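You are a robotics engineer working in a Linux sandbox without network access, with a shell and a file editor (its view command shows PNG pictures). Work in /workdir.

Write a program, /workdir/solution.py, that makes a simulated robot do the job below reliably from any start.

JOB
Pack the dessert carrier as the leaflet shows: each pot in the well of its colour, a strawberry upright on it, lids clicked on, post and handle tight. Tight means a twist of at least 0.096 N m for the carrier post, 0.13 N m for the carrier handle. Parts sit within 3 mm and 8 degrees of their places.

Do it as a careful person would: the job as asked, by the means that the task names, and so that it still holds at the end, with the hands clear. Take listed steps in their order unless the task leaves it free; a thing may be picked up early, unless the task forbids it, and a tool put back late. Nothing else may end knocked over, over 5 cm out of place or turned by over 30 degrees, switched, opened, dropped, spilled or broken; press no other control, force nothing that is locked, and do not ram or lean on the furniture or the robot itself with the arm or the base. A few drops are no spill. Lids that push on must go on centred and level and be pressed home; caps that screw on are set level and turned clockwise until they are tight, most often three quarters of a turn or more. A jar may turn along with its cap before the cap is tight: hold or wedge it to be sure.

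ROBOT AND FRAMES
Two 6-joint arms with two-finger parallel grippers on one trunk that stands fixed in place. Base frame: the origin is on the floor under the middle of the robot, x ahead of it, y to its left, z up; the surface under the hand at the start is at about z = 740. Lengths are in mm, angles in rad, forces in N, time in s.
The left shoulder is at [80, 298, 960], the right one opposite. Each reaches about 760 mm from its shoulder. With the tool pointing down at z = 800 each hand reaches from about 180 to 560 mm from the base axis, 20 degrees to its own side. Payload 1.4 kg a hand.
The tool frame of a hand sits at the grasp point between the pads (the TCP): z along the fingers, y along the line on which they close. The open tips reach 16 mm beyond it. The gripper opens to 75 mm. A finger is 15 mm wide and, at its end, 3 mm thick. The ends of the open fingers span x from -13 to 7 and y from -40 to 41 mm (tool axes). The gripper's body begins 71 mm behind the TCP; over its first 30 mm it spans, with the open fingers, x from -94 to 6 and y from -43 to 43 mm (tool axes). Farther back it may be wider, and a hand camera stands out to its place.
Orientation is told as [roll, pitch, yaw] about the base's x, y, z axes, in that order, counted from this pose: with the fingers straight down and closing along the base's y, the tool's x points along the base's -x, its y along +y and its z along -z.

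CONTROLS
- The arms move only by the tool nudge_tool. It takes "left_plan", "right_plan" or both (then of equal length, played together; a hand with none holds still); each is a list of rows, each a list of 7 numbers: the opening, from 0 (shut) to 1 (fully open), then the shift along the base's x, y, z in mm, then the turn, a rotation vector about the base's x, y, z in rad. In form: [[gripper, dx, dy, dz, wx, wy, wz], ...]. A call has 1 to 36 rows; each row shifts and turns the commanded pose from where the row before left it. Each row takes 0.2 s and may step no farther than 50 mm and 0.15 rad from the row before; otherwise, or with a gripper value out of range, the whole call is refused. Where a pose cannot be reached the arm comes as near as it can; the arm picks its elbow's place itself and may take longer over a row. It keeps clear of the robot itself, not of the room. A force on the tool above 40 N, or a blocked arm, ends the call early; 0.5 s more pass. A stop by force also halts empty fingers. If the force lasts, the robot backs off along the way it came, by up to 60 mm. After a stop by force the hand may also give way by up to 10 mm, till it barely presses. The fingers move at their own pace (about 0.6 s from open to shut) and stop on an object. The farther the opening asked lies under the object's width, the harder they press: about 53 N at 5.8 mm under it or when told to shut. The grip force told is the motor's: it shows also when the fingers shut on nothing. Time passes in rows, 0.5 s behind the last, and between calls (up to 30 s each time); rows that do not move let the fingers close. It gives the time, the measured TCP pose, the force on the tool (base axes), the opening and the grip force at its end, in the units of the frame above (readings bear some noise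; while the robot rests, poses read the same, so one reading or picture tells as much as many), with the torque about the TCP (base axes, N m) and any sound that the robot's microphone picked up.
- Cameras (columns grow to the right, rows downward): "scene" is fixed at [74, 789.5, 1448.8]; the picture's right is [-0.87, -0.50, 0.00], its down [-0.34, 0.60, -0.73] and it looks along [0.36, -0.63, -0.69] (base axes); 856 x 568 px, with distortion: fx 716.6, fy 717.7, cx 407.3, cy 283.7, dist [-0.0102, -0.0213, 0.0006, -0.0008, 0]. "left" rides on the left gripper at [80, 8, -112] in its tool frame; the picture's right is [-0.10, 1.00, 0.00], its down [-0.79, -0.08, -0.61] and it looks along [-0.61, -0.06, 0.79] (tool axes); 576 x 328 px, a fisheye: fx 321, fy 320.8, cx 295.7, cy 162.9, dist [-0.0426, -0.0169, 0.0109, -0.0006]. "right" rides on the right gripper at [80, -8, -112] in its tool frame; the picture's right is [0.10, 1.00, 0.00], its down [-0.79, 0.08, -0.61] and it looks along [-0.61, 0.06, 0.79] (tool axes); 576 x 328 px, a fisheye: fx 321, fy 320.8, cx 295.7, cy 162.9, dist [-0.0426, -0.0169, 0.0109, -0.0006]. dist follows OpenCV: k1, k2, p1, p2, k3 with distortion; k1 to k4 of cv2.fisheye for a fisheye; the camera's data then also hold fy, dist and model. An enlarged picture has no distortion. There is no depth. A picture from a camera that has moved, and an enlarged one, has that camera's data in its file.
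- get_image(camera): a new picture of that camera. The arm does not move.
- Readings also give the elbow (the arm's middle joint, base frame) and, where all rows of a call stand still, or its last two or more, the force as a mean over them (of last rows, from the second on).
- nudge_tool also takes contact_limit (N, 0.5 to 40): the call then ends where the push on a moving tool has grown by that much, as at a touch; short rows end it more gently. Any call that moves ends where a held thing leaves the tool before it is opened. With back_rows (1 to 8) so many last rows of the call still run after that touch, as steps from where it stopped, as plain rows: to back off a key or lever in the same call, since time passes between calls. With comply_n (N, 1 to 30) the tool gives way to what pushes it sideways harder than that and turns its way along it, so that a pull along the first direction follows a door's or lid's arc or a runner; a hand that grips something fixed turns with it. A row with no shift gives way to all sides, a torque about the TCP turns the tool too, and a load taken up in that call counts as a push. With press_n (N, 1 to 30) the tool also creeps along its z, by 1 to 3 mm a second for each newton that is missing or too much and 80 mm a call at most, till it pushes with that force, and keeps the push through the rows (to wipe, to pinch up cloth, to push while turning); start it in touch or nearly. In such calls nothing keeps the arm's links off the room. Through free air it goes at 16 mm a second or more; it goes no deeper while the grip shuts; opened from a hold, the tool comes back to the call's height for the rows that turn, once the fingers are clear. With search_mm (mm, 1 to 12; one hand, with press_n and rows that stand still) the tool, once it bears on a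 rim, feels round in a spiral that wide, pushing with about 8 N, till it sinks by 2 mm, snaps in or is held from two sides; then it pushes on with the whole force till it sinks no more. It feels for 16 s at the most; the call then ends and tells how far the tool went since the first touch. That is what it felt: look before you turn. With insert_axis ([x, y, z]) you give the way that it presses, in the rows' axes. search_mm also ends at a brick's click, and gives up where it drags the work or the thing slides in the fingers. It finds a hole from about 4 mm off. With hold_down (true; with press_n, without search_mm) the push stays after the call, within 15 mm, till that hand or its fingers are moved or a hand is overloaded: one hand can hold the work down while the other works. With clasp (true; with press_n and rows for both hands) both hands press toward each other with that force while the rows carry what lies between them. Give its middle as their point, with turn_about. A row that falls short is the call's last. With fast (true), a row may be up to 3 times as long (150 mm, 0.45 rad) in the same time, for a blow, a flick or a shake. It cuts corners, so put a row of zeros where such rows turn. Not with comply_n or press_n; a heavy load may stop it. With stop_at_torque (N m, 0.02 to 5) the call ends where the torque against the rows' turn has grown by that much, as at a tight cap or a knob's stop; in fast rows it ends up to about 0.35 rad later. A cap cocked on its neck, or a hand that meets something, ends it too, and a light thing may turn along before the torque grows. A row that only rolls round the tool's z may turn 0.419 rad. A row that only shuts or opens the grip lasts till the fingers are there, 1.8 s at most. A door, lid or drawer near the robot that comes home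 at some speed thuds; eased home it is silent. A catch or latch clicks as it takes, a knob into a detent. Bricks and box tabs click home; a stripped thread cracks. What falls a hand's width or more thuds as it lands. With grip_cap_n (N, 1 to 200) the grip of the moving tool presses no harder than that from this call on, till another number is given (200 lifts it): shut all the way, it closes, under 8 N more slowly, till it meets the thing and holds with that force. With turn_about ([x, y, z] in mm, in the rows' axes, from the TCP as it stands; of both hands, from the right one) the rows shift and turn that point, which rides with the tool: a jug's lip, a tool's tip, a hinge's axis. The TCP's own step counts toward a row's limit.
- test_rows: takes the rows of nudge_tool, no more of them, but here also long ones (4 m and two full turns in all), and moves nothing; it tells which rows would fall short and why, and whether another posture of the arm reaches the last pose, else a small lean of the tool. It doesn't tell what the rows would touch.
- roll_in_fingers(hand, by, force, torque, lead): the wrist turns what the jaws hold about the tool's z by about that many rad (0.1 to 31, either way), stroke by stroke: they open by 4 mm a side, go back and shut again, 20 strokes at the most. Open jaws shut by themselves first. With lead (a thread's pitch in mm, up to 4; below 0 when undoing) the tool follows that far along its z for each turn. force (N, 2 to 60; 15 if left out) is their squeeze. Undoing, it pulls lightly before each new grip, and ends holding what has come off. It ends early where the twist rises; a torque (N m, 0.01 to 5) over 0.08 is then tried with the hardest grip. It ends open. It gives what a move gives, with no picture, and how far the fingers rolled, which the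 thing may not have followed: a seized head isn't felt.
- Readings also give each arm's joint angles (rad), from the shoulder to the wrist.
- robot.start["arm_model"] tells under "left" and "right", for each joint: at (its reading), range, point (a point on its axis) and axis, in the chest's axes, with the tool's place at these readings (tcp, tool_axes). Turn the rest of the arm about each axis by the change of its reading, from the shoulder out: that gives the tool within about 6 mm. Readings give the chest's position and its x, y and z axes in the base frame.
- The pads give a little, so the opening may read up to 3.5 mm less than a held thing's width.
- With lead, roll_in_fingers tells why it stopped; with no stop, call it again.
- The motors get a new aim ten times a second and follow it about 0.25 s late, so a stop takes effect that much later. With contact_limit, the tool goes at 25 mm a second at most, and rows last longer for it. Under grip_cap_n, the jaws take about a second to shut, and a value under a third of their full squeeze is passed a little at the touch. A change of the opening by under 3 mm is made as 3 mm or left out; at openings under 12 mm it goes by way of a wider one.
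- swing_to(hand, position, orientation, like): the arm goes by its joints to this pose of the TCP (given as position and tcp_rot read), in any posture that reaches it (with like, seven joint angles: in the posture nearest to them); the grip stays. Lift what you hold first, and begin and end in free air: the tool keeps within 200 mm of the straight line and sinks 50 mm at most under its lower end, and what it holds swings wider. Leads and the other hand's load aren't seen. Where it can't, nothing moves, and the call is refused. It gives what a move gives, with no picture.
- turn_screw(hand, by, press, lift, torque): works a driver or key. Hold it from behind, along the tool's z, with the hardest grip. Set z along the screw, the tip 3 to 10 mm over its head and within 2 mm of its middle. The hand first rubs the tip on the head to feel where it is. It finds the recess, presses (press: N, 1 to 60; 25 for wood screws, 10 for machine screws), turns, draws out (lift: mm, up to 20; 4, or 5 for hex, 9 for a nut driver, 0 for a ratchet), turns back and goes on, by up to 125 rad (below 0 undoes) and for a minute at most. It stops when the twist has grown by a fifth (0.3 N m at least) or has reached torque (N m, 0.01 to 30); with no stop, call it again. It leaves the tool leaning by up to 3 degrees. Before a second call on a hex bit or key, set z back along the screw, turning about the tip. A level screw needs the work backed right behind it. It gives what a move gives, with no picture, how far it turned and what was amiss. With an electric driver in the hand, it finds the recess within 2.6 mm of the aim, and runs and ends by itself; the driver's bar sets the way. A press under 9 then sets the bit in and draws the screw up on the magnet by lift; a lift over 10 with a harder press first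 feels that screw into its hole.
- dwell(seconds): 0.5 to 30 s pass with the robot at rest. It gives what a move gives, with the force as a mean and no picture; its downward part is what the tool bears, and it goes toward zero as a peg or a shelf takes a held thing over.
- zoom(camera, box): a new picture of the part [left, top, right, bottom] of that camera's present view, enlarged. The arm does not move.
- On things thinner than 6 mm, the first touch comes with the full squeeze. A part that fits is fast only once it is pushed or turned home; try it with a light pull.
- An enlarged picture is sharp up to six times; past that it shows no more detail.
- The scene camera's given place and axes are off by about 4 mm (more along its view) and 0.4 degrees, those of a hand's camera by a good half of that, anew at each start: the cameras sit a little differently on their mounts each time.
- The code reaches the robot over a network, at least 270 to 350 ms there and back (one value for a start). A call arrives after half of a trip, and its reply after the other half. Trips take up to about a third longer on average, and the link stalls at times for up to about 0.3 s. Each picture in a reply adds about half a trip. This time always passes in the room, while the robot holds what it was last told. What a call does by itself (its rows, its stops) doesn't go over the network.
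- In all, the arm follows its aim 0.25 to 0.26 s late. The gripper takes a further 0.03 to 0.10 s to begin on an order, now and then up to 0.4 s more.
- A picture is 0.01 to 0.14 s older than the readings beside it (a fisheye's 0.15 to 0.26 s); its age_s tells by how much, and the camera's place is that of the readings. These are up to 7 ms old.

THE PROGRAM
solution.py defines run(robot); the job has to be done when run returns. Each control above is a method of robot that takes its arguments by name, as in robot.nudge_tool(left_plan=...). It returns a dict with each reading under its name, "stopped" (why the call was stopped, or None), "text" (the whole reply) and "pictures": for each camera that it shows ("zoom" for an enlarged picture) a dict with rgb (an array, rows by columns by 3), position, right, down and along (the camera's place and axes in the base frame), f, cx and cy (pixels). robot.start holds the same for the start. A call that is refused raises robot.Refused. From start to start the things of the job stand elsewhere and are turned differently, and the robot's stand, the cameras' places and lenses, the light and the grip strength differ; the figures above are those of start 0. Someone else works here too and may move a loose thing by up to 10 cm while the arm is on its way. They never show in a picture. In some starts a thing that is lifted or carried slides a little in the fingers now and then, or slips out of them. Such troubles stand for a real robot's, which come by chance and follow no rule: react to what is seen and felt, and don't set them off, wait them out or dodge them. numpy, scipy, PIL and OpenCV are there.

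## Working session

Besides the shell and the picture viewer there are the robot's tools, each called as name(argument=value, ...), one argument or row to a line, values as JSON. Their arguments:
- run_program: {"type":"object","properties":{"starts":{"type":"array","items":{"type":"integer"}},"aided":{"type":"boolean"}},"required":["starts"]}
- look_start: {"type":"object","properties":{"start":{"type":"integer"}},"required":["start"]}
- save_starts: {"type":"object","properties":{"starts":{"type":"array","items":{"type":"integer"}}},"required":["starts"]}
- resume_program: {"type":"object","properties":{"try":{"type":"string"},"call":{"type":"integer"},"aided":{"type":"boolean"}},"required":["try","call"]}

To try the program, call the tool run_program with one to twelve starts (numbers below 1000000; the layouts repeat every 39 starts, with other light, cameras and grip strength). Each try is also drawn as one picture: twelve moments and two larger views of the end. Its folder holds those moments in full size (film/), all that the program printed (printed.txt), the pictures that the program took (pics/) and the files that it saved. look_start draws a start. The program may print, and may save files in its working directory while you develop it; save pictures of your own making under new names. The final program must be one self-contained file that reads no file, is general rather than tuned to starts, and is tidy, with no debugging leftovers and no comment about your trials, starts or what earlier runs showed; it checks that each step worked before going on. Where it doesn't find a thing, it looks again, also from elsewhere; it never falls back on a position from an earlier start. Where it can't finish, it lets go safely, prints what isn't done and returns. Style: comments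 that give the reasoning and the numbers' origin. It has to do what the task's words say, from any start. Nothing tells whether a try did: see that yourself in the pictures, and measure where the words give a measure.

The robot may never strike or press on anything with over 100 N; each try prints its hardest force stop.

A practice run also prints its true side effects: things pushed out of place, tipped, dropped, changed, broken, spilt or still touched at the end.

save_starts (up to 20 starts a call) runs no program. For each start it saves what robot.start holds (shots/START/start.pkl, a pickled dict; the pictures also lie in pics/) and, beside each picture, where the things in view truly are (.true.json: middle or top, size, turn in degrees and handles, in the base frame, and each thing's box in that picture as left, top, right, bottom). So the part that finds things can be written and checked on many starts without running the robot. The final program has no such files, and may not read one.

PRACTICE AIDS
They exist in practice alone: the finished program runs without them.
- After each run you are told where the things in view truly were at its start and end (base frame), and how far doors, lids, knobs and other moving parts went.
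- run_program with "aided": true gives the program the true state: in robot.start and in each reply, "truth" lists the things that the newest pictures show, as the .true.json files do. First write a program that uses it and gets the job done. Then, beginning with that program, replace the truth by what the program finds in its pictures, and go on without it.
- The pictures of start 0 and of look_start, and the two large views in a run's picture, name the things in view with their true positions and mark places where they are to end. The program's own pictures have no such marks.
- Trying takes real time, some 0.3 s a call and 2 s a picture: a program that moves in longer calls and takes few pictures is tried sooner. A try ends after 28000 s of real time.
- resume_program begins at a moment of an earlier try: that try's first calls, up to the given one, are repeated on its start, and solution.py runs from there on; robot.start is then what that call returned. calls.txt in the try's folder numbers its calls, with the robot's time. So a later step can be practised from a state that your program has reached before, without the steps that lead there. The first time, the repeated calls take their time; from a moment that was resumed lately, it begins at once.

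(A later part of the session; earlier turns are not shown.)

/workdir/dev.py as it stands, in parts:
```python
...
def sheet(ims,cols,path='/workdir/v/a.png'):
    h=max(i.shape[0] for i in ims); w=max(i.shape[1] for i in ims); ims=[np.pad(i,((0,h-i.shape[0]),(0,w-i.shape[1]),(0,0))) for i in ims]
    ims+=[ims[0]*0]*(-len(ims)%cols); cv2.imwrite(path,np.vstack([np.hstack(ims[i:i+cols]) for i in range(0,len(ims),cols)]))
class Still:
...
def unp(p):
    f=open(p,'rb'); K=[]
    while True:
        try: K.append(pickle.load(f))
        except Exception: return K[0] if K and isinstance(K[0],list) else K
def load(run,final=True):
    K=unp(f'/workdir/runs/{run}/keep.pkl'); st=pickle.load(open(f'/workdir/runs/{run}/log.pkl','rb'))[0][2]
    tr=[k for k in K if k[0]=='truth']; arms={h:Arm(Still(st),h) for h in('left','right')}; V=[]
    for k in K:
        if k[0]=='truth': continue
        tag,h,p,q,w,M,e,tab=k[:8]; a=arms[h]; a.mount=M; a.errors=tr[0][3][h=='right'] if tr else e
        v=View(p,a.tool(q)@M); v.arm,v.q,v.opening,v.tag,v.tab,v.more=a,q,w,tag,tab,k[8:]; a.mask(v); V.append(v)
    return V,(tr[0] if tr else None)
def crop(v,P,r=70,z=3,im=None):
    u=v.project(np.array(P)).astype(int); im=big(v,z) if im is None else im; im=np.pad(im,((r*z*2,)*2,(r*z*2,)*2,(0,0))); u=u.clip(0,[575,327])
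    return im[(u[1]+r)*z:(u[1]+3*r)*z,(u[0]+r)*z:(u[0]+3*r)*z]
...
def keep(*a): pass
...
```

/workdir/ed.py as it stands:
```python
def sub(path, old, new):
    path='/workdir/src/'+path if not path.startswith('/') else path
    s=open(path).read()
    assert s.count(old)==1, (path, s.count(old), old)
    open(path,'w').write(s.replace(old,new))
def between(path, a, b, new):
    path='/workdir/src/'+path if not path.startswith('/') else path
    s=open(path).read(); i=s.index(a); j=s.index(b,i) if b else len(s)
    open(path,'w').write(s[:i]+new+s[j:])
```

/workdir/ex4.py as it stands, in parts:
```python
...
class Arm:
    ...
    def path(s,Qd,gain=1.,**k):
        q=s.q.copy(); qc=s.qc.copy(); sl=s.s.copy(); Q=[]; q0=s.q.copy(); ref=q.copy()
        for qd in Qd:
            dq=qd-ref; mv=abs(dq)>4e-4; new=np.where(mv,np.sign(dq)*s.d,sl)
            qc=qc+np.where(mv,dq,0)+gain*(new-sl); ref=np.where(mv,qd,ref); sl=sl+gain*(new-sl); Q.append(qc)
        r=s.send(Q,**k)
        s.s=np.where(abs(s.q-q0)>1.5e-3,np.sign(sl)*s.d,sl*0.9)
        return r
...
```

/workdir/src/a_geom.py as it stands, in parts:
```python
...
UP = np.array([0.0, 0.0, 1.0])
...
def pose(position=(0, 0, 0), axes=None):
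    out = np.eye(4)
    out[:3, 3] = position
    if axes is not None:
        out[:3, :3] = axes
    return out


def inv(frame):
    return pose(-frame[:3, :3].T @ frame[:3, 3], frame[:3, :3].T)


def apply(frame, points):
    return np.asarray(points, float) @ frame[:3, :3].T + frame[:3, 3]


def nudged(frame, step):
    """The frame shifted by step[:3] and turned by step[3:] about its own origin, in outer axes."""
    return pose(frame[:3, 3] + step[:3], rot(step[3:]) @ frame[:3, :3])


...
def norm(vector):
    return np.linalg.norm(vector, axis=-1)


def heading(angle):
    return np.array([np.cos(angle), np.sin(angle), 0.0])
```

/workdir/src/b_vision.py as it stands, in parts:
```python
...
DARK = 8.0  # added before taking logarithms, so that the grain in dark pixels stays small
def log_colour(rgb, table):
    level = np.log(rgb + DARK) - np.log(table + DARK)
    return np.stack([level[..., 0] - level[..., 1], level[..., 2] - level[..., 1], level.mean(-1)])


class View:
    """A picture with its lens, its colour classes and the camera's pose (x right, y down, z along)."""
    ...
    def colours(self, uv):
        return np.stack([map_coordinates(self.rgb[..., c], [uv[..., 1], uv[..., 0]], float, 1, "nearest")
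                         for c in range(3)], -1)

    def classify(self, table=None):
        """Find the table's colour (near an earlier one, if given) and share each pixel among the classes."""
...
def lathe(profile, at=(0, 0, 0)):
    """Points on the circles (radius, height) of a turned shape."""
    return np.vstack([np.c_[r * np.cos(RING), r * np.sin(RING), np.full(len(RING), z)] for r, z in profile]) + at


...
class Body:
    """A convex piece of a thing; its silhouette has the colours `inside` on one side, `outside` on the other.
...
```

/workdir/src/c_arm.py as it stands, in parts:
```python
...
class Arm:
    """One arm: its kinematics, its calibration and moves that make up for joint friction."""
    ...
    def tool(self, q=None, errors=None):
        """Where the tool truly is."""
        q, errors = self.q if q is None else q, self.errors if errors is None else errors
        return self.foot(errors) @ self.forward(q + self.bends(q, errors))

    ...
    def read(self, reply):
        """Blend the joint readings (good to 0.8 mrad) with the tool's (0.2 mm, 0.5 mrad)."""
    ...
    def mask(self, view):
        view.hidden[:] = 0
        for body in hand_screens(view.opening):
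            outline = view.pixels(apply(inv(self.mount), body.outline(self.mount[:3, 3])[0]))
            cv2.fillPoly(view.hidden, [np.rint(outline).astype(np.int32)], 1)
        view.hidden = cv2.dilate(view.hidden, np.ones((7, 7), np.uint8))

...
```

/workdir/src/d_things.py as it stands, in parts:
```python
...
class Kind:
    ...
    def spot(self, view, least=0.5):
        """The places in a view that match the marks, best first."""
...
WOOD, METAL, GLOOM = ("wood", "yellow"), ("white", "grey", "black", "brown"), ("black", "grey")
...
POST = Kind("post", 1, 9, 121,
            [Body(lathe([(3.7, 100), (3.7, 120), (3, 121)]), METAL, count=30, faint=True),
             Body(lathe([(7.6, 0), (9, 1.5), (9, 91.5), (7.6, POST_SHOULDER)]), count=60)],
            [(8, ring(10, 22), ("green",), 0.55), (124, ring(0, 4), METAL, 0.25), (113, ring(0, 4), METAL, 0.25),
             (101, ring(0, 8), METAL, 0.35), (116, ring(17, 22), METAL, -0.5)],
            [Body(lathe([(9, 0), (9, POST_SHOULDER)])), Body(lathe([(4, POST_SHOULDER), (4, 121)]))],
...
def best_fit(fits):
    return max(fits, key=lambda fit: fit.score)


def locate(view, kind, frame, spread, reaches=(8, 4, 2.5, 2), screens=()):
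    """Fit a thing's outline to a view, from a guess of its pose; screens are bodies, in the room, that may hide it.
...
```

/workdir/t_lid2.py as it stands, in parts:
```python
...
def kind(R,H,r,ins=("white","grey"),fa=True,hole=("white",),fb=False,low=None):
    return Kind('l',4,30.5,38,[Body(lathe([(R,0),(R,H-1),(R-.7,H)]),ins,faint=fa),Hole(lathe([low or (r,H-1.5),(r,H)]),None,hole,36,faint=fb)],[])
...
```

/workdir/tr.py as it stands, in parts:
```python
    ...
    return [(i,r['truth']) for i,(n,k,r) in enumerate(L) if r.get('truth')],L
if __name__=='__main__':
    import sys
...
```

View /workdir/v/a.png

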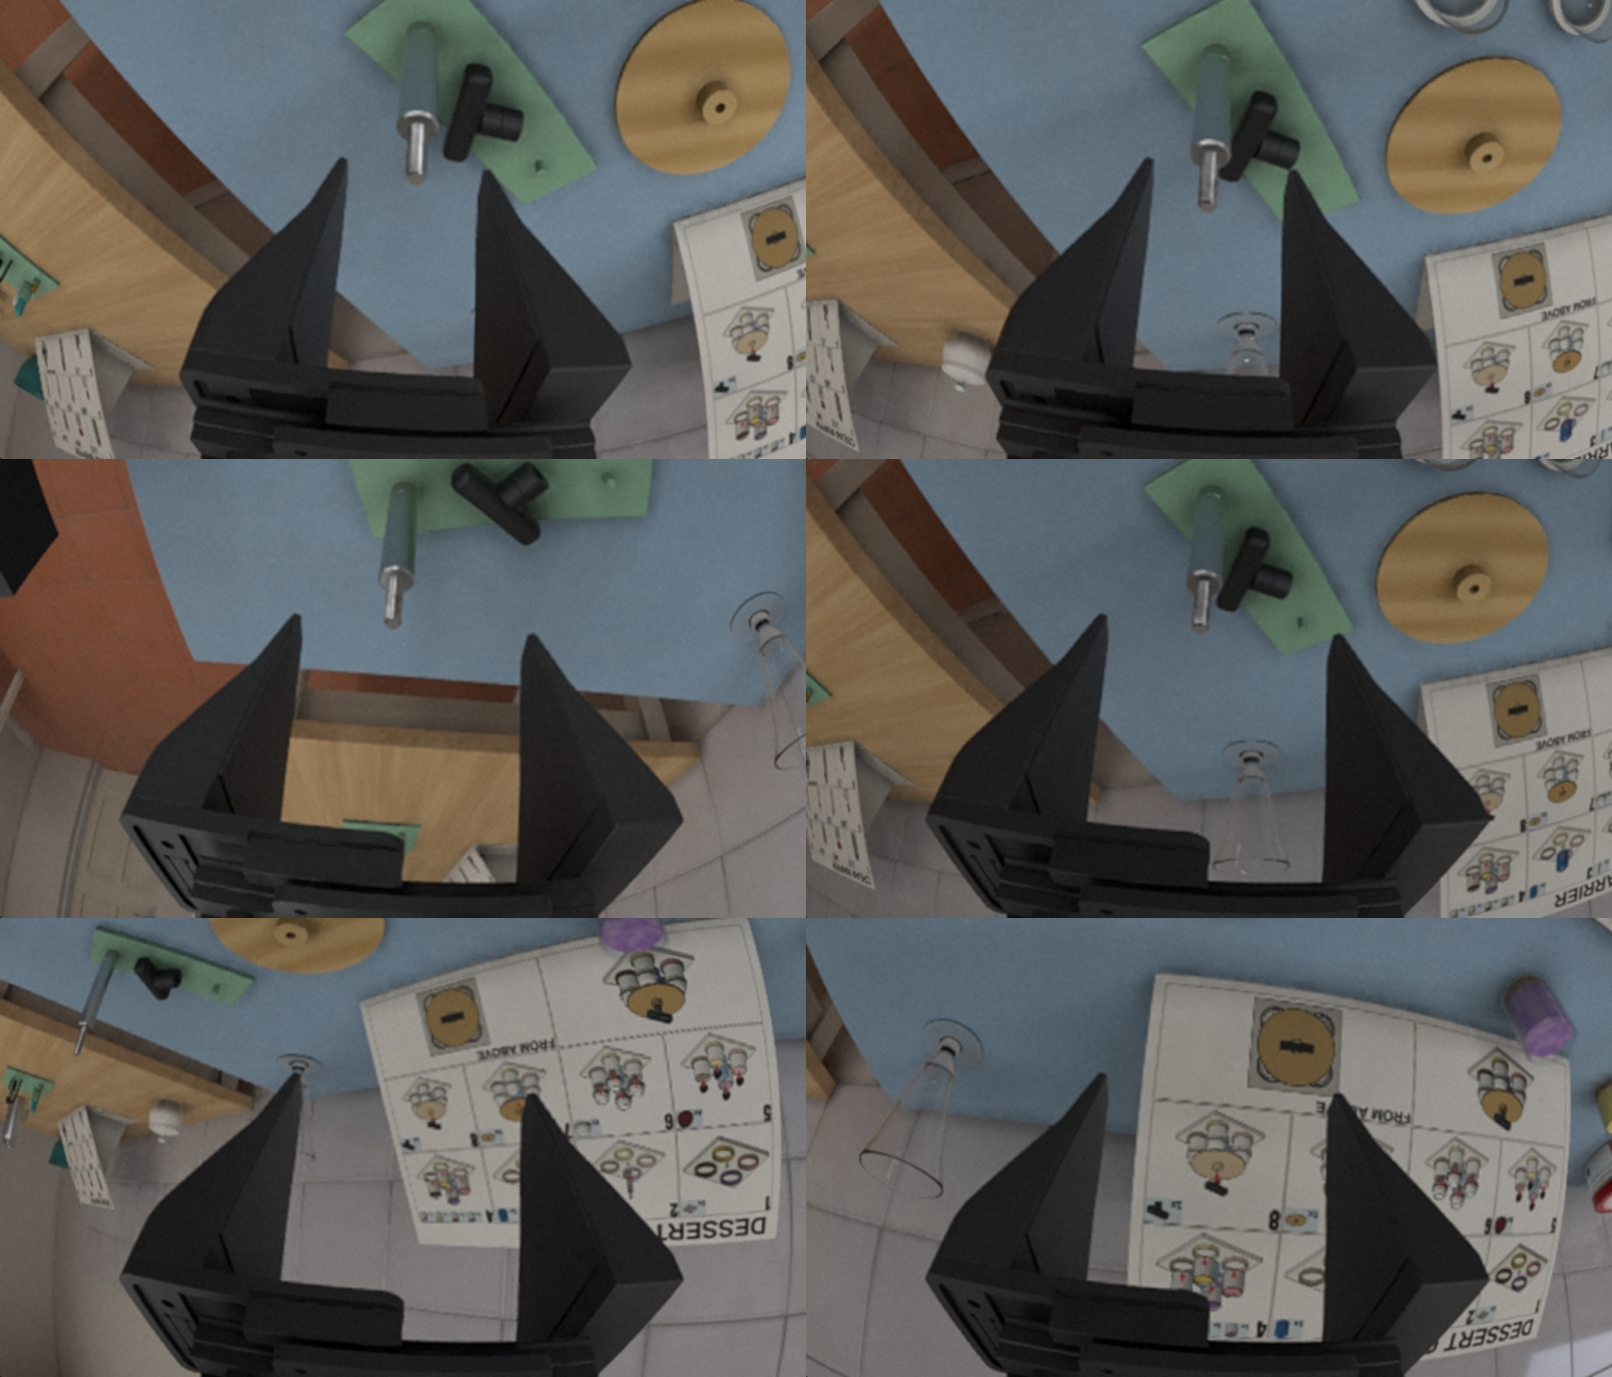

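```bash
cd /workdir && cat src/b_vision.py
```

```text
# -------------------------------------------------------------------- colour

# Colours relative to the table top's, which cancels each camera's cast and exposure:
# (log R/G, log B/G, least and greatest log brightness, spread of the first two).
PALETTE = {
    "table": [(0.0, 0.0, -0.55, 0.2, 0.035)],
    "white": [(0.19, -0.15, -0.15, 0.5, 0.04)],
    "black": [(0.18, -0.11, -2.2, -0.75, 0.06)],
    "grey": [(0.15, -0.07, -0.75, -0.35, 0.04)],
    "yellow": [(0.24, -0.72, -0.55, 0.25, 0.06), (0.22, -0.52, -0.35, 0.25, 0.055)],
    "pink": [(0.48, -0.04, -0.4, 0.3, 0.05), (0.60, 0.0, -0.5, 0.1, 0.05), (0.38, -0.04, -0.3, 0.25, 0.04)],
    "purple": [(0.28, 0.18, -0.55, 0.1, 0.06), (0.42, 0.38, -0.8, -0.1, 0.07)],
    "brown": [(0.36, -0.23, -0.75, -0.2, 0.06), (0.56, -0.36, -1.3, -0.45, 0.07)],
    "red": [(1.2, -0.12, -1.6, -0.6, 0.17)],
    "blue": [(-0.48, 0.29, -0.9, -0.1, 0.09)],
    "wood": [(0.34, -0.48, -0.4, 0.15, 0.04)],
    "green": [(-0.06, -0.29, -0.4, 0.15, 0.045)],
    "floor": [(0.68, -0.38, -0.45, 0.1, 0.06)],
}
FLAVOURS = ("yellow", "pink", "purple", "brown")
DARK = 8.0  # added before taking logarithms, so that the grain in dark pixels stays small


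def log_colour(rgb, table):
    level = np.log(rgb + DARK) - np.log(table + DARK)
    return np.stack([level[..., 0] - level[..., 1], level[..., 2] - level[..., 1], level.mean(-1)])


class View:
    """A picture with its lens, its colour classes and the camera's pose (x right, y down, z along)."""

    def __init__(self, picture, frame):
        self.picture, self.frame = picture, frame
        self.rgb = picture["rgb"]
        self.height, self.width = self.rgb.shape[:2]
        self.hidden = np.zeros((self.height, self.width), np.uint8)
        self.classes, self.table = {}, None

    def pixels(self, points):
        """Where points, given in the camera's frame, appear."""
        lens, (x, y, z) = self.picture, np.moveaxis(points, -1, 0)
        k = lens.get("dist")
        if lens.get("model") == "fisheye":
            radius = np.maximum(np.hypot(x, y), 1e-9)
            angle = np.minimum(np.arctan2(radius, z), 1.5)
            scale = angle * np.polyval([k[3], k[2], k[1], k[0], 1], angle ** 2) / radius
            u, v = x * scale, y * scale
        else:
            u, v = x / np.maximum(z, 1), y / np.maximum(z, 1)
            if k is not None:
                r2 = np.minimum(u * u + v * v, 1.5)
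                scale = np.polyval([k[4], k[1], k[0], 1], r2)
                u, v = (u * scale + 2 * k[2] * u * v + k[3] * (r2 + 2 * u * u),
                        v * scale + 2 * k[3] * u * v + k[2] * (r2 + 2 * v * v))
        return np.stack([lens["cx"] + lens["f"] * u, lens["cy"] + lens.get("fy", lens["f"]) * v], -1)

    def project(self, points):
        return self.pixels(apply(inv(self.frame), points))

    def visible(self, uv):
        u, v = np.moveaxis(np.rint(uv).astype(int), -1, 0)
        inside = (u >= 2) & (v >= 2) & (u < self.width - 2) & (v < self.height - 2)
        return inside & (self.hidden[v.clip(0, self.height - 1), u.clip(0, self.width - 1)] == 0)

    def colours(self, uv):
        return np.stack([map_coordinates(self.rgb[..., c], [uv[..., 1], uv[..., 0]], float, 1, "nearest")
                         for c in range(3)], -1)

    def classify(self, table=None):
        """Find the table's colour (near an earlier one, if given) and share each pixel among the classes."""
        smooth = cv2.GaussianBlur(self.rgb.astype(np.float32), (0, 0), 0.6)
        few = smooth[::3, ::3][self.hidden[::3, ::3] == 0]
        if table is None:  # the table is the commonest colour that is bluer than it is red
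            blue = few[(few[:, 2] > 1.06 * few[:, 0]) & (few[:, 2] < 1.8 * few[:, 0]) & (few[:, 1] > few[:, 0])
                       & (few[:, 1] > 60)]
            table = np.median(blue if len(blue) > 50 else few, axis=0)
        for spread in (0.08, 0.05):
            u, v, level = log_colour(few, table)
            same = few[(np.hypot(u, v) < spread) & (abs(level) < 0.5)]
            if len(same) > 400:
                same = same[same[:, 1] >= np.percentile(same[:, 1], 25)]  # without the shadows
                table = np.median(same, axis=0)
        self.table, colour = table, log_colour(smooth, table).astype(np.float32)
        scores = {}
        for name, kinds in PALETTE.items():
            best = np.full(self.hidden.shape, 1e3, np.float32)
            for u, v, low, high, spread in kinds:
                shades = [(u, v, low, high)]
                for level in np.arange(high, low, -0.1):  # bright shades are clipped in overexposed pictures
                    rgb = (table + DARK) * np.exp(np.array([u, 0, v]) - (u + v) / 3 + level) - DARK
                    if rgb.max() > 255 and (rgb.min() < 215 or name in ("table", "white")):
                        clipped = log_colour(np.minimum(rgb, 255), table)
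                        shades.append((*clipped, clipped[2]))
                for a, b, low, high in np.float32(shades):
                    hue = ((colour[0] - a) ** 2 + (colour[1] - b) ** 2) / np.float32(spread ** 2)
                    best = np.minimum(best, hue + 100 * (colour[2] - colour[2].clip(low, high)) ** 2)
            scores[name] = 1 / (1 + best / 4) ** 4
        total = sum(scores.values()) + 1e-4
        self.classes = {name: (255 * score / total).astype(np.uint8) for name, score in scores.items()}
        return self

    def share(self, names, uv):
        """How far the colour at some pixels is one of the named ones, from 0 to 1."""
        image, maps = sum(self.classes[name] for name in names), uv.reshape(-1, *uv.shape[-2:]).astype(np.float32)
        return cv2.remap(image, maps, None, cv2.INTER_LINEAR).reshape(uv.shape[:-1]) / np.float32(255)


# ------------------------------------------------------------------ outlines

RING = np.linspace(0, 2 * np.pi, 72, endpoint=False)


def lathe(profile, at=(0, 0, 0)):
    """Points on the circles (radius, height) of a turned shape."""
    return np.vstack([np.c_[r * np.cos(RING), r * np.sin(RING), np.full(len(RING), z)] for r, z in profile]) + at


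def rounded_box(half, radius, at):
    arc = np.linspace(0, np.pi / 2, 4)
    corner = np.array([[np.cos(a) * np.cos(b), np.cos(a) * np.sin(b), np.sin(a)] for a in arc for b in arc])
    corner = corner * radius + np.array(half) - radius
    return np.vstack([corner * sign for sign in itertools.product((1, -1), repeat=3)]) + at


def seen_from(eye, points, target):
    """Pinhole picture of points from eye, looking at target; its axes are right-handed like a camera's."""
    along = (target - eye) / norm(target - eye)
    right = np.cross([0.31, 0.9, 0.13], along)
    right /= norm(right)
    rays = points - eye
    flat = np.c_[rays @ right, rays @ np.cross(along, right)]
    return (1000 * flat / np.maximum(rays @ along, 1)[:, None]).astype(np.float32)


def within(polygon, points, margin=0.0):
    """Which points lie inside a convex polygon, or less than margin outside it."""
    hull = cv2.convexHull(polygon)[:, 0]
    edge = np.roll(hull, -1, axis=0) - hull
    normal = np.c_[edge[:, 1], -edge[:, 0]] / np.maximum(norm(edge), 1e-9)[:, None]
    return ((points @ normal.T - (hull * normal).sum(1)) < margin).all(1)


class Body:
    """A convex piece of a thing; its silhouette has the colours `inside` on one side, `outside` on the other.

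    Where it is `faint`, a mere step in shade counts as an edge too, if less. With no colours
    given, it is a mirror that looks darker than what lies behind it.
    """

    def __init__(self, points, inside=None, outside=None, count=60, faint=False):
        self.points, self.inside, self.outside, self.count, self.faint = points, inside, outside, count, faint

    def outline(self, eye):
        """Points on the silhouette and directions along it (clockwise in the picture)."""
        flat = seen_from(eye, self.points, self.points.mean(0))
        first = cv2.convexHull(flat, returnPoints=False)[:, 0]
        second = np.roll(first, -1)
        length = norm(flat[second] - flat[first])
        ends = np.cumsum(length)
        marks = (np.arange(self.count) + 0.5) * ends[-1] / self.count
        k = np.searchsorted(ends, marks)
        step = self.points[second[k]] - self.points[first[k]]
        return self.points[second[k]] - step * ((ends[k] - marks) / length[k])[:, None], step

    def covers(self, eye, points, margin=8.0):
        target = self.points.mean(0)
        return within(seen_from(eye, self.points, target), seen_from(eye, points, target), margin)


class Hole(Body):
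    """What shows through a stack of circles; `inside` is the colour seen through them."""

    def outline(self, eye):
        circles = self.points.reshape(-1, len(RING), 3)
        flat = seen_from(eye, self.points, self.points.mean(0)).reshape(len(circles), -1, 2)
        points, steps = [], []
        for k, circle in enumerate(circles):
            keep = np.arange(len(RING)) % max(1, len(RING) // self.count) == 0
            for other in set(range(len(circles))) - {k}:
                keep &= within(flat[other], flat[k])
            turn = np.sign(cv2.contourArea(flat[k], oriented=True))
            points.append(circle[keep])
            steps.append(turn * (np.roll(circle, -1, axis=0) - np.roll(circle, 1, axis=0))[keep])
        return np.vstack(points), np.vstack(steps)


def find_edges(view, uv, normal, body, reach):
    """Along each outward normal: the offset of the step between the body's colours, and how clear it is."""
    pace = 0.5 if reach < 10 else 1.0
    side = int(round(2.0 / pace))
    offsets = np.arange(-reach - 3, reach + 3 + pace / 2, pace)
    line = uv[:, None] + normal[:, None] * offsets[None, :, None]
    along = normal[:, None, ::-1] * [-1, 1]
    lines = np.stack([line - along, line, line + along])
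    colours = view.colours(lines).mean(0)
    if body.inside or body.outside:
        inner = view.share(body.inside, lines).mean(0) if body.inside else None
        outer = view.share(body.outside, lines).mean(0) if body.outside else None
        inner, outer = 1 - outer if inner is None else inner, 1 - inner if outer is None else outer
        if body.faint:
            inner, outer = (inner, np.maximum(outer, 0.4)) if body.inside else (np.maximum(inner, 0.4), outer)
        step = np.roll(inner, side, axis=1) * np.roll(outer, -side, axis=1)
    else:
        level = np.log(colours.mean(-1) + DARK)
        step = np.clip(5 * (np.roll(level, -side, axis=1) - np.roll(level, side, axis=1)), 0, 1)
    change = gaussian_filter1d(colours, 0.6 / pace, axis=1, order=1) / pace
    slope = norm(change) / view.table.mean()
    score = step * np.minimum(slope, 0.08) * np.exp(-0.5 * (offsets / reach) ** 2) * (abs(offsets) <= reach)
    row, k = np.arange(len(uv)), score.argmax(1).clip(3, len(offsets) - 4)
    clear = step[row, k] * (slope[row, k] > 0.02)
    # The edge lies where the colour changes fastest from the one side's to the other's.
    far = (k + 2 * side).clip(0, len(offsets) - 1), (k - 2 * side).clip(0, len(offsets) - 1)
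    rate = (change * (colours[row, far[0]] - colours[row, far[1]])[:, None]).sum(-1)
    for _ in range(side + 1):
        k = (k + np.argmax([rate[row, k - 1], rate[row, k], rate[row, k + 1]], axis=0) - 1).clip(1, len(offsets) - 2)
    before, peak, after = rate[row, k - 1], rate[row, k], rate[row, k + 1]
    found = offsets[k] + pace * np.clip(0.5 * (before - after) / np.minimum(before - 2 * peak + after, -1e-6), -1, 1)
    return found, clear * view.visible(uv + normal * found[:, None])


class Fit:
    """Moves a model until its outlines lie on the pictures' edges.

    place(x) lists (view, the thing's pose in the camera's frame, bodies, screens); screens are
    bodies in the thing's frame that hide what lies behind them. x stays near zero within `spread`.
    """

    def __init__(self, place, spread, reaches=(10, 5, 3, 2)):
        self.place, self.x, spread = place, np.zeros(len(spread)), np.array(spread, float)
        self.support, self.count, self.score, self.cover = 0.0, 0, -np.inf, np.diag(spread ** 2)
        for reach in reaches:
            self.measure(reach)
            if sum(len(seen[1]) for seen in self.seen) < 6:
                return
            clear = np.concatenate([seen[4] for seen in self.seen])
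            for scale in (reach / 2, reach / 4, max(0.5, reach / 6)):
                miss = self.misses(self.x)
                slopes = np.stack([(self.misses(self.x + 1e-3 * d) - miss) * 1e3 for d in np.diag(spread)], 1)
                # Neighbouring edge points err alike, so each counts as if it were good to 1.5 px only.
                weight = clear / (1 + (miss / scale) ** 2) ** 2 / 1.5 ** 2
                normal = slopes.T * weight @ slopes + np.eye(len(spread))
                self.x -= spread * np.linalg.solve(normal, slopes.T @ (weight * miss) + self.x / spread)
        self.cover = np.linalg.inv(normal) * np.outer(spread, spread)
        miss = self.misses(self.x)
        self.count = int((abs(miss) < 1.3).sum())
        self.support = self.count / max(self.expected, 1)
        # For weighing rival fits: close edges count for it, missing ones and a far stray from the start against it.
        self.score = np.exp(-miss ** 2 / 2).sum() - 0.3 * self.expected - 0.3 * ((self.x / spread) ** 2).sum()

    def measure(self, reach):
        self.seen, self.expected = [], 0
        for index, (view, frame, bodies, screens) in enumerate(self.place(self.x)):
            eye = inv(frame)[:3, 3]
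            for body in bodies:
                points, steps = body.outline(eye)
                if not len(points):
                    continue
                uv = view.pixels(apply(frame, points))
                along = view.pixels(apply(frame, points + 0.01 * steps / norm(steps)[:, None])) - uv
                normal = along[:, ::-1] * [1, -1] / np.maximum(norm(along), 1e-9)[:, None]
                keep = view.visible(uv)
                for screen in screens:
                    if screen is not body:
                        keep &= ~screen.covers(eye, points)
                self.expected += keep.sum()
                if keep.any():
                    points, uv, normal = points[keep], uv[keep], normal[keep]
                    found, clear = find_edges(view, uv, normal, body, reach)
                    good = clear > 0.25
                    self.seen.append((index, points[good], (uv + normal * found[:, None])[good], normal[good],
                                      clear[good]))

    def misses(self, x):
        placed = self.place(x)
        return np.concatenate([((placed[i][0].pixels(apply(placed[i][1], points)) - uv) * normal).sum(1)
                               for i, points, uv, normal, _ in self.seen])
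```

```bash
cd /workdir && ls -d runs/*/keep.pkl | wc -l; ls runs | cut -c1-3 | sort | uniq -c | tr '\n' ' '; cat > t_c3.py <<'E'
exec(open('dev.py').read())
import sys
out=[]
for run in sorted(os.listdir('runs')):
    if run[:3]<'020' or not os.path.exists(f'runs/{run}/keep.pkl'): continue
    try: K=unp(f'/workdir/runs/{run}/keep.pkl')
    except Exception as e: print(run,e); continue
    K=[k for k in K if k[0]!='truth' and ('hover post' in k[0] or 'near post' in k[0] or 'held post' in k[0] or 'survey' in k[0])]
    sur=[k for k in K if 'survey' in k[0]]
    rest=[k for k in K if 'hover' in k[0]][:2]+[k for k in K if 'near' in k[0]][:3]+[k for k in K if 'held' in k[0]][:1]
    if not rest: continue
    st=pickle.load(open(f'/workdir/runs/{run}/log.pkl','rb'))[0][2]
    pickle.dump((run,st,sur,rest),open(f'/tmp/post_{run}.pkl','wb')); out.append((run,len(sur),len(rest)))
print(out)
E
timeout 550 python3 t_c3.py
```

```text
106
      1 002       1 004       1 005       2 006       2 007       3 008       8 009       4 010       3 011       2 012       6 013       2 014       6 015       5 016       1 017       1 018       5 019       8 024      10 025      10 026      10 027      10 028       7 029      10 030 [('024_start40', 22, 2), ('024_start44', 22, 6), ('024_start49', 22, 6), ('024_start51', 22, 6), ('024_start54', 22, 2), ('024_start58', 22, 6), ('024_start62', 22, 6), ('024_start67', 22, 6), ('025_start40', 22, 6), ('025_start44', 22, 2), ('025_start46', 22, 2), ('025_start47', 22, 3), ('025_start48', 22, 2), ('025_start49', 22, 2), ('025_start62', 22, 2), ('025_start69', 22, 2), ('026_start1', 22, 6), ('026_start11', 22, 6), ('026_start13', 22, 3), ('026_start14', 22, 6), ('026_start16', 22, 6), ('026_start18', 22, 6), ('026_start21', 22, 6), ('026_start4', 22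, 6), ('026_start6', 22, 6), ('026_start7', 22, 6), ('030_start1', 22, 6), ('030_start11', 22, 6), ('030_start14', 22, 6), ('030_start16', 22, 6), ('030_start18', 22, 6), ('030_start21', 22, 6), ('030_start34', 22, 6), ('030_start4', 22, 6), ('030_start5', 22, 6), ('030_start7', 22, 6)]
```

```bash
cd /workdir && for r in runs/0{24,25,26,30}_*; do echo -n "$(basename $r): "; awk '/hover post|unspotted|near |grip post|CKPT put the post/{print}' $r/dev.txt | sed '/CKPT put the post/q' | grep -E "unspotted|near" | awk '{printf "%s %s/%s; ",substr($2,1,2),$3,$4}' | cut -c1-120; echo; done 2>/dev/null | grep -v ": $" | grep .; cat > t_c4.py <<'E'
exec(open('dev.py').read())
def views(path):
    run,st,sur,rest=pickle.load(open(path,'rb')); arms={h:Arm(Still(st),h) for h in('left','right')}; V=[]
    for k in sur+rest:
        tag,h,p,q,w,M,e,tab=k[:8]; a=arms[h]; a.mount=M; a.errors=e
        v=View(p,a.tool(q)@M); v.arm,v.q,v.opening,v.tag,v.tab,v.more=a,q,w,tag,tab,k[8:]; a.mask(v); V.append(v)
    return run,st,V
if __name__=='__main__':
    ims=[]
    for path in sorted(glob.glob('/tmp/post_*.pkl')):
        run,st,V=views(path)
        H=[v for v in V if 'hover' in v.tag]
        if H:
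            v=H[0]; im=crop(v,apply(v.more[0],UP*70),r=75,z=1); cv2.putText(im,run[:3]+'_'+run[9:],(2,12),0,0.4,(0,255,255)); ims.append(im)
    sheet(ims,9)
E
python3 t_c4.py
```

```text
024_start40: un 0.38/29; un 0.34/26; un 0.36/28; un 0.29/22; un 0.34/26; un 0.31/24; un 0.36/28; un 0.37/28; un 0.32/23; un 0.15/11; 
024_start44: ne 0.84/70; 
024_start49: ne 0.86/68; 
024_start51: ne 0.89/85; ne 0.93/88; ne 0.87/246; ne 0.79/63; 
024_start54: ne 0.76/61; 
024_start58: ne 0.86/65; 
024_start62: ne 0.57/44; 
024_start67: ne 0.82/224; un 0.84/63; ne 0.85/72; 
025_start40: un 0.34/24; un 0.23/16; un 0.28/21; un 0.36/26; un 0.29/21; ne 0.53/42; 
025_start41: ne 0.93/56; ne 0.7/42; ne 0.8/32; ne 0.78/31; ne 0.85/34; ne 0.93/88; ne 0.93/88; 
025_start44: ne 0.85/67; ne 0.98/92; ne 0.97/58; ne 0.68/41; ne 0.85/34; ne 0.8/32; un 0.0/0; ne 0.95/90; ne 0.87/83; 
025_start45: ne 0.93/56; ne 0.75/45; ne 0.72/29; ne 0.92/37; ne 0.82/33; ne 0.78/31; ne 0.92/37; ne 0.9/36; 
025_start46: ne 0.79/63; ne 0.98/92; ne 0.83/50; ne 0.85/51; ne 0.82/33; ne 0.88/35; ne 0.92/87; ne 0.78/74; 
025_start47: un 0.39/30; un 0.5/38; un 0.48/37; un 0.34/26; un 0.25/19; un 0.2/15; ne 0.56/45; ne 0.99/93; ne 0.9/54; ne 0.92/55; ne 
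025_start48: ne 0.48/38; ne 0.96/90; ne 1.0/60; ne 0.95/57; ne 0.72/29; ne 0.78/31; ne 0.97/92; ne 0.93/88; 
025_start49: ne 0.86/68; ne 0.98/92; un 0.0/0; un 0.92/55; ne 0.83/50; ne 1.0/60; ne 0.92/37; ne 0.8/32; ne 0.98/94; ne 0.97/93; 
025_start62: ne 0.74/59; ne 0.91/86; ne 0.82/49; ne 0.57/34; ne 0.65/26; un 0.0/0; ne 0.7/28; ne 0.94/89; ne 0.93/88; 
025_start69: ne 0.75/61; ne 0.98/92; ne 0.87/52; ne 0.0/0; un 0.0/0; ne 0.93/56; ne 0.85/34; ne 0.78/31; ne 0.93/89; ne 0.93/89; 
026_start1: ne 0.83/67; 
026_start11: ne 0.87/246; ne 0.96/80; 
026_start13: ne 0.62/25; ne 0.57/23; un 0.0/0; ne 0.81/229; ne 0.78/70; 
026_start14: ne 0.93/77; 
026_start16: ne 0.88/246; ne 0.87/240; un 0.66/46; ne 0.7/61; 
026_start18: ne 0.85/241; ne 0.88/73; 
026_start21: ne 0.04/10; ne 0.82/231; ne 0.89/67; 
026_start4: ne 0.64/50; 
026_start6: ne 0.03/6; ne 0.92/216; ne 0.83/69; 
026_start7: ne 0.76/64; 
030_start1: ne 0.65/62; ne 0.81/65; un 0.75/56; ne 0.5/40; 
030_start11: ne 0.87/245; ne 0.9/72; 
030_start14: ne 0.92/76; 
030_start16: ne 0.88/243; un 0.61/44; ne 0.81/69; 
030_start18: ne 0.85/239; ne 0.86/71; 
030_start21: ne 0.85/242; ne 0.86/69; 
030_start34: ne 0.87/244; un 0.44/33; un 0.37/28; un 0.43/32; un 0.25/19; un 0.39/29; un 0.48/36; un 0.47/35; un 0.37/28; un 0.36/27;
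030_start4: ne 0.88/60; ne 0.67/52; 
030_start5: ne 0.87/75; 
030_start7: ne 0.62/38; ne 0.83/69; 
```

View /workdir/v/a.png

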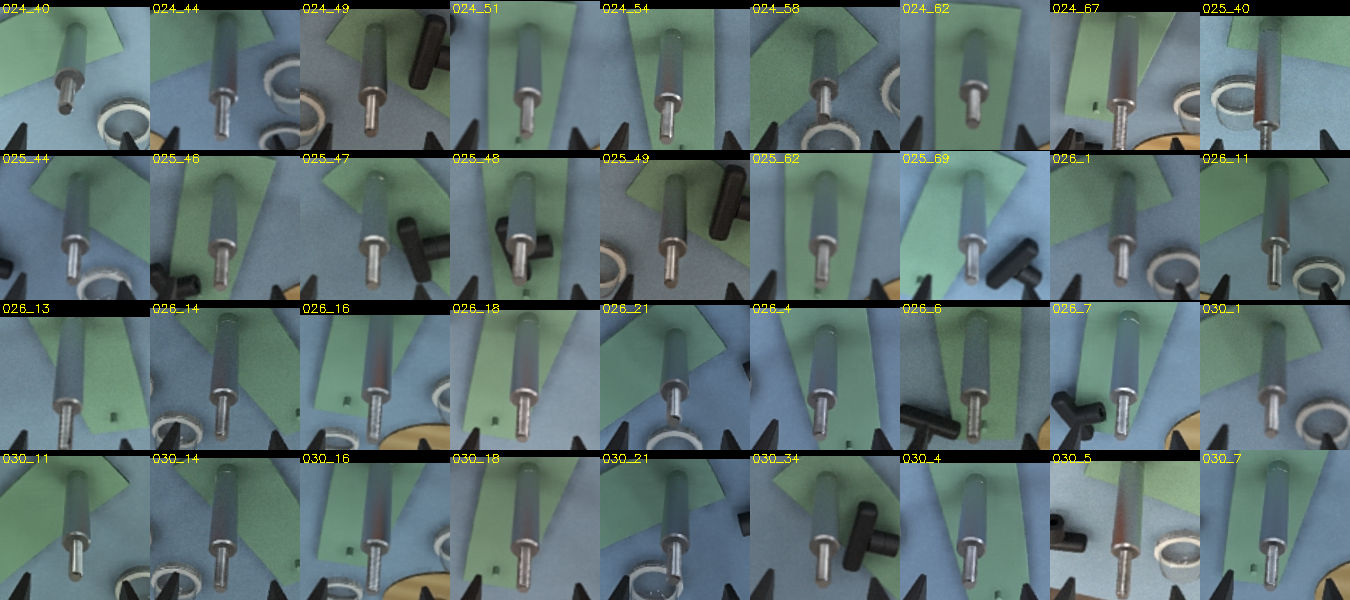

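```bash
cd /workdir && cp -r src src_bak21 && python3 - <<'E'
exec(open('ed.py').read())
sub('b_vision.py','''        level = np.log(colours.mean(-1) + DARK)
        step = np.clip(5 * (np.roll(level, -side, axis=1) - np.roll(level, side, axis=1)), 0, 1)
''','''        shade = log_colour(colours, view.table)
        red, blue, level = np.roll(shade, -side, axis=2) - np.roll(shade, side, axis=2)
        step = np.clip(5 * (np.maximum(level, 0) + HUE * np.hypot(red, blue)), 0, 1)
''')
sub('b_vision.py','def find_edges','HUE = 1.0\n\n\ndef find_edges')
E
cat > t_c5.py <<'E'
exec(open('t_c4.py').read().split("if __name__")[0])
D=[]
for path in sorted(glob.glob('/tmp/post_*.pkl')):
    run,st,V=views(path)
    H=[v for v in V if 'hover' in v.tag]
    if H: H[0].classify(H[0].tab); D.append((run,H[0]))
tip,shaft=POST.bodies
variants={'old':(0,[tip,shaft]),'hue':(1,[tip,shaft]),'hue2':(2,[tip,shaft]),
 'sh':(1,[tip,Body(lathe([(9,91.5),(7.6,93)]),METAL,count=30,faint=True),shaft]),
 'sh3':(1,[tip,Body(lathe([(9,60),(9,91.5),(7.6,93)]),count=40),shaft]),
 }
R={}
for name,(h,b) in variants.items():
    HUE=h; POST.bodies=b; POST.looks=[b]; POST.own_screens=[b[0]]+[shaft]*(name!='sh' and name!='sh3')
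    R[name]=[locate(v,POST,v.more[0],(6,1.5,0.005,0.1),(6,4,2.5)) for r,v in D]
for i,(r,v) in enumerate(D):
    print(r,' | '.join('%.2f %3d %5.1f %5.1f'%(R[n][i].support,R[n][i].count,*(R[n][i].x[:2])) for n in R))
E
python3 t_c5.py
```

```text
024_start40 0.38  29   2.5   1.5 | 0.39  30   2.5   1.4 | 0.38  29   2.5   1.5 | 0.33  36   2.4   1.6 | 0.30  36   2.5   1.4
024_start44 0.76  60   1.3  -0.2 | 0.76  60   1.4  -0.2 | 0.77  61   1.4  -0.2 | 0.68  75   1.1  -0.4 | 0.72  87   1.4  -0.1
024_start49 0.91  69   0.3  -2.4 | 0.91  69   0.3  -2.4 | 0.91  69   0.3  -2.4 | 0.83  90   0.3  -2.3 | 0.83  99   0.4  -2.4
024_start51 0.74  57   3.1   1.6 | 0.79  61   3.1   1.6 | 0.79  61   3.1   1.6 | 0.75  81   2.6   1.6 | 0.74  88   3.1   1.6
024_start54 0.37  28  -0.2  -2.6 | 0.48  36   0.8  -2.8 | 0.53  40   1.0  -2.9 | 0.33  35   1.1  -2.1 | 0.32  38   0.2  -2.5
024_start58 0.83  59   0.1  -1.7 | 0.82  58   0.2  -1.6 | 0.82  58   0.2  -1.6 | 0.69  75  -0.1  -1.8 | 0.76  90  -0.1  -1.8
024_start62 0.74  53   1.0  -0.4 | 0.82  59   1.0  -0.5 | 0.83  60   1.0  -0.5 | 0.75  81   0.3  -0.5 | 0.78  92   1.0  -0.4
024_start67 0.81  61   3.8  -0.8 | 0.83  62   3.8  -0.8 | 0.83  62   3.8  -0.8 | 0.74  77   3.6  -0.9 | 0.80  93   3.8  -0.8
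025_start40 0.20  14  -1.9  -0.7 | 0.27  19  -1.5   0.8 | 0.23  16  -1.6   0.8 | 0.26  26  -1.5   0.9 | 0.19  21  -1.5   1.0
025_start44 0.89  68   1.2  -0.7 | 0.91  69   1.3  -0.7 | 0.91  69   1.3  -0.6 | 0.83  90   0.7   0.1 | 0.82  98   1.1  -0.6
025_start46 0.68  52   3.6  -1.1 | 0.77  59   3.6  -1.1 | 0.79  61   3.6  -1.1 | 0.70  76   3.1  -1.1 | 0.75  89   3.0  -1.1
025_start47 0.39  30   1.1  -1.2 | 0.54  41   0.9  -1.3 | 0.54  41   0.9  -1.3 | 0.61  65   0.6  -1.1 | 0.57  67   0.8  -1.2
025_start48 0.50  38   0.2  -2.5 | 0.84  64   0.1  -2.5 | 0.88  67   0.1  -2.5 | 0.74  80   0.1  -2.5 | 0.78  93   0.1  -2.5
025_start49 0.95  72  -0.0  -3.1 | 0.95  72   0.0  -3.2 | 0.95  72   0.0  -3.2 | 0.82  89  -0.0  -3.0 | 0.85 101   0.0  -3.2
025_start62 0.73  56   1.8  -0.7 | 0.74  57   1.8  -0.8 | 0.74  57   1.8  -0.8 | 0.74  80   1.2  -0.8 | 0.73  87   1.9  -0.7
025_start69 0.79  60   0.9  -1.4 | 0.84  64   1.0  -1.5 | 0.84  64   1.0  -1.5 | 0.70  76   0.7  -1.6 | 0.74  88   0.8  -1.5
026_start1 0.97  75   2.2   0.4 | 0.97  75   2.2   0.4 | 0.97  75   2.3   0.4 | 0.85  92   1.9  -0.3 | 0.85 101   2.2   0.2
026_start11 0.90  70  -0.7  -0.5 | 0.90  70  -0.7  -0.5 | 0.90  70  -0.7  -0.5 | 0.79  85  -0.7  -0.5 | 0.79  95  -0.6  -0.5
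026_start13 0.63  45  -1.7  -4.0 | 0.69  49  -1.8  -4.0 | 0.68  48  -1.8  -4.0 | 0.61  62   2.4  -4.3 | 0.67  74  -2.4  -3.9
026_start14 0.87  69  -0.2  -0.9 | 0.89  70  -0.2  -0.9 | 0.89  70  -0.2  -0.9 | 0.79  85  -0.2  -0.8 | 0.82  99  -0.1  -0.9
026_start16 0.69  48  -2.9   0.2 | 0.67  47  -2.8   0.3 | 0.67  47  -2.8   0.3 | 0.61  60  -2.7   0.3 | 0.65  72  -2.3   0.4
026_start18 0.73  58   0.2  -0.2 | 0.77  61   0.2  -0.2 | 0.77  61   0.2  -0.2 | 0.77  82  -0.2  -0.3 | 0.76  90   0.3  -0.2
026_start21 0.93  67   0.5  -1.2 | 0.93  67   0.5  -1.2 | 0.93  67   0.5  -1.2 | 0.78  84   0.4  -1.3 | 0.78  92   0.4  -1.3
026_start4 0.68  52   2.9  -2.6 | 0.78  59   2.9  -2.6 | 0.79  60   2.9  -2.6 | 0.67  72   2.3  -2.4 | 0.68  82   2.2  -2.3
026_start6 0.60  48  -1.3   0.0 | 0.65  52  -1.3   0.0 | 0.65  52  -1.3   0.0 | 0.63  69  -1.3   0.0 | 0.66  80  -1.4   0.1
026_start7 0.62  50  -0.2  -0.5 | 0.68  54  -0.2  -0.5 | 0.66  53  -0.2  -0.5 | 0.56  62  -0.1  -0.5 | 0.64  77  -0.1  -0.5
030_start1 0.88  68   2.5   0.8 | 0.91  70   2.6   0.8 | 0.92  71   2.6   0.8 | 0.82  89   1.9  -0.3 | 0.79  94   2.5   0.6
030_start11 0.84  64  -1.2  -0.6 | 0.86  65  -1.1  -0.6 | 0.86  65  -1.1  -0.6 | 0.73  79  -1.2  -0.7 | 0.81  96  -1.2  -0.6
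030_start14 0.90  71   0.2  -1.1 | 0.92  73   0.2  -1.1 | 0.92  73   0.2  -1.1 | 0.82  89   0.2  -1.1 | 0.87 104   0.3  -1.2
030_start16 0.61  44  -1.6   0.3 | 0.62  45  -1.6   0.3 | 0.62  45  -1.6   0.3 | 0.57  58  -1.4   0.3 | 0.62  70  -1.8   0.3
030_start18 0.78  62   0.2  -0.1 | 0.80  63   0.2  -0.1 | 0.78  62   0.2  -0.1 | 0.72  78   0.1  -0.1 | 0.71  86   0.5  -0.1
030_start21 0.86  65   0.2  -1.1 | 0.86  65   0.2  -1.1 | 0.86  65   0.2  -1.1 | 0.72  78   0.1  -1.1 | 0.80  95   0.1  -1.1
030_start34 0.44  33   0.5  -0.5 | 0.60  45   0.4  -0.5 | 0.60  45   0.4  -0.5 | 0.65  70   0.2  -0.4 | 0.60  71   0.4  -0.5
030_start4 0.66  50   1.9  -2.9 | 0.72  55   1.9  -2.9 | 0.74  56   1.9  -2.9 | 0.64  69   1.9  -2.9 | 0.68  82   1.9  -2.9
030_start5 0.92  68   1.3  -0.5 | 0.92  68   1.3  -0.5 | 0.92  68   1.3  -0.5 | 0.88  88   0.4   1.4 | 0.89 102   0.6   1.1
030_start7 0.65  52  -0.5  -1.1 | 0.68  54  -0.5  -1.1 | 0.68  54  -0.5  -1.1 | 0.60  65  -0.4  -1.1 | 0.64  77  -0.4  -1.1
```

```bash
cd /workdir && python3 - <<'E'
exec(open('ed.py').read())
sub('b_vision.py','HUE = 1.0\n\n\n','')
sub('b_vision.py','HUE * np.hypot','1.5 * np.hypot')
sub('b_vision.py','it is a mirror that looks darker than what lies behind it.','it is a mirror that looks darker than what lies behind it, or has another hue.')
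E
cat > t_c6.py <<'E'
exec(open('t_c4.py').read().split("if __name__")[0])
seen=set()
for path in sorted(glob.glob('/tmp/post_*.pkl'))[::-1]:
    run,st,V=views(path); s=int(run[9:])
    if s in seen: continue
    seen.add(s)
    true=[o for f in glob.glob(f'shots/{s}/pics/*.true.json') for o in (lambda j:j if isinstance(j,list) else j.get('things',[]))(json.load(open(f))) if o['name']=='carrier post']
    H=[v for v in V if 'hover' in v.tag]
    P=np.array(true[0]['centre'][:2]) if true else H[0].more[0][:2,3]
    T,F=[],[]
    for v in V:
        if 'survey' not in v.tag: continue
        v.classify(v.tab); eye=v.frame[:3,3]; kind=POST
        for score,frame in POST.spot(v,0.85):
            fit=locate(v,kind,frame,(6,1.5,0.005,0.1),(6,4,2.5))
            if fit.support<0.52:
                away, tip = heading(np.arctan2(*(frame[:3, 3] - eye)[1::-1])), pose(UP * kind.height)
                fit = best_fit([fit]+[locate(v, kind, nudged(frame @ tip, np.r_[0, 0, 0, lean * away]) @ inv(tip),(6, 1.5, 0.02, 0), (6, 4, 2.5)) for lean in (-0.13, 0.13)])
            (T if norm(fit.frame[:2,3]-P)<30 else F).append('%.2f:%.2f/%d'%(score,fit.support,fit.count))
    print(run,'T',*T,'F',*F,flush=True)
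E
timeout 570 python3 t_c6.py
```

```text
030_start7 T 1.26:0.94/64 1.22:0.86/63 1.22:0.83/57 0.85:0.65/52 F 1.22:0.33/24 0.94:0.41/30 0.94:0.44/31 1.03:0.41/30 1.19:0.32/17
030_start5 T 1.28:0.90/56 1.24:0.94/60 1.22:0.85/47 F 0.85:0.18/12
030_start4 T 1.22:0.92/65 1.26:0.91/64 1.26:0.96/67 1.05:0.83/67 F
030_start34 T 1.12:0.85/58 0.97:0.51/35 F 0.96:0.36/26
030_start21 T 1.29:0.74/40 1.08:0.91/29 1.24:0.82/41 F
030_start18 T 1.31:0.92/60 1.25:0.88/63 1.25:0.90/61 0.90:0.91/29 1.15:0.80/32 0.97:0.50/40 F 0.97:0.30/23
030_start16 T 1.27:0.95/61 1.27:0.85/61 1.22:0.84/57 1.31:0.95/58 1.31:0.82/49 1.10:0.57/46 F 1.07:0.23/17 1.09:0.26/20 1.05:0.23/17 1.01:0.31/22 0.92:0.29/21 1.06:0.39/29 1.11:0.28/21 1.03:0.32/23
030_start14 T 1.35:0.97/60 1.31:0.92/61 1.33:0.90/57 0.89:0.54/43 F 0.89:0.17/14
030_start11 T 1.22:0.91/48 1.24:0.94/64 1.29:0.97/59 1.19:0.85/41 1.06:0.68/54 F
030_start1 T 0.93:0.72/13 1.28:0.75/43 0.92:0.58/11 1.07:0.49/39 F
026_start6 T 1.28:0.88/60 1.22:0.92/66 1.22:0.87/62 1.23:0.92/65 F 1.05:0.36/26 1.06:0.36/25 1.12:0.36/27
026_start13 T 1.21:0.69/49 F
025_start69 T 1.31:1.00/64 1.23:0.90/62 1.26:0.91/58 0.91:0.76/61 F
025_start62 T 1.32:0.92/61 1.25:0.86/62 1.26:0.87/59 F
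025_start49 T 1.31:0.91/59 1.01:0.48/31 1.01:0.46/24 F 0.90:0.61/39
025_start48 T 1.25:0.89/65 1.11:0.48/35 F 0.87:0.29/21 0.96:0.60/35
025_start47 T 1.21:0.84/63 1.26:0.86/62 1.23:0.82/61 F 1.07:0.41/24 0.91:0.39/29
025_start46 T 1.30:0.90/61 1.21:0.93/68 1.24:0.83/58 0.94:0.66/53 F 1.22:0.28/20 0.94:0.46/34 0.93:0.44/31 1.05:0.39/29 1.18:0.31/21
025_start44 T 1.32:0.94/58 1.31:0.89/57 1.24:0.64/35 F 0.89:0.26/18
025_start40 T 1.01:0.42/15 1.23:0.46/26 1.12:0.72/58 F
024_start67 T 1.30:0.81/52 1.27:0.88/63 1.24:0.84/57 0.95:0.93/40 1.09:0.74/59 F 1.11:0.30/22 0.91:0.38/29 0.86:0.43/32 1.10:0.38/28 1.20:0.41/31 1.13:0.41/31 1.03:0.45/23
024_start58 T 1.28:0.82/47 1.29:0.98/63 1.28:0.69/38 1.09:0.86/69 F 0.93:0.25/19
024_start54 T 1.27:0.68/41 1.25:0.86/61 1.11:0.68/36 1.01:0.87/71 F 1.03:0.27/20 0.89:0.23/18 0.86:0.35/26 1.05:0.36/26 0.91:0.36/27 1.08:0.32/25 0.90:0.28/21 0.90:0.49/40 1.05:0.45/30
024_start51 T 1.30:0.97/69 1.24:0.81/59 1.22:0.75/54 0.96:0.96/48 0.88:0.61/49 F
```

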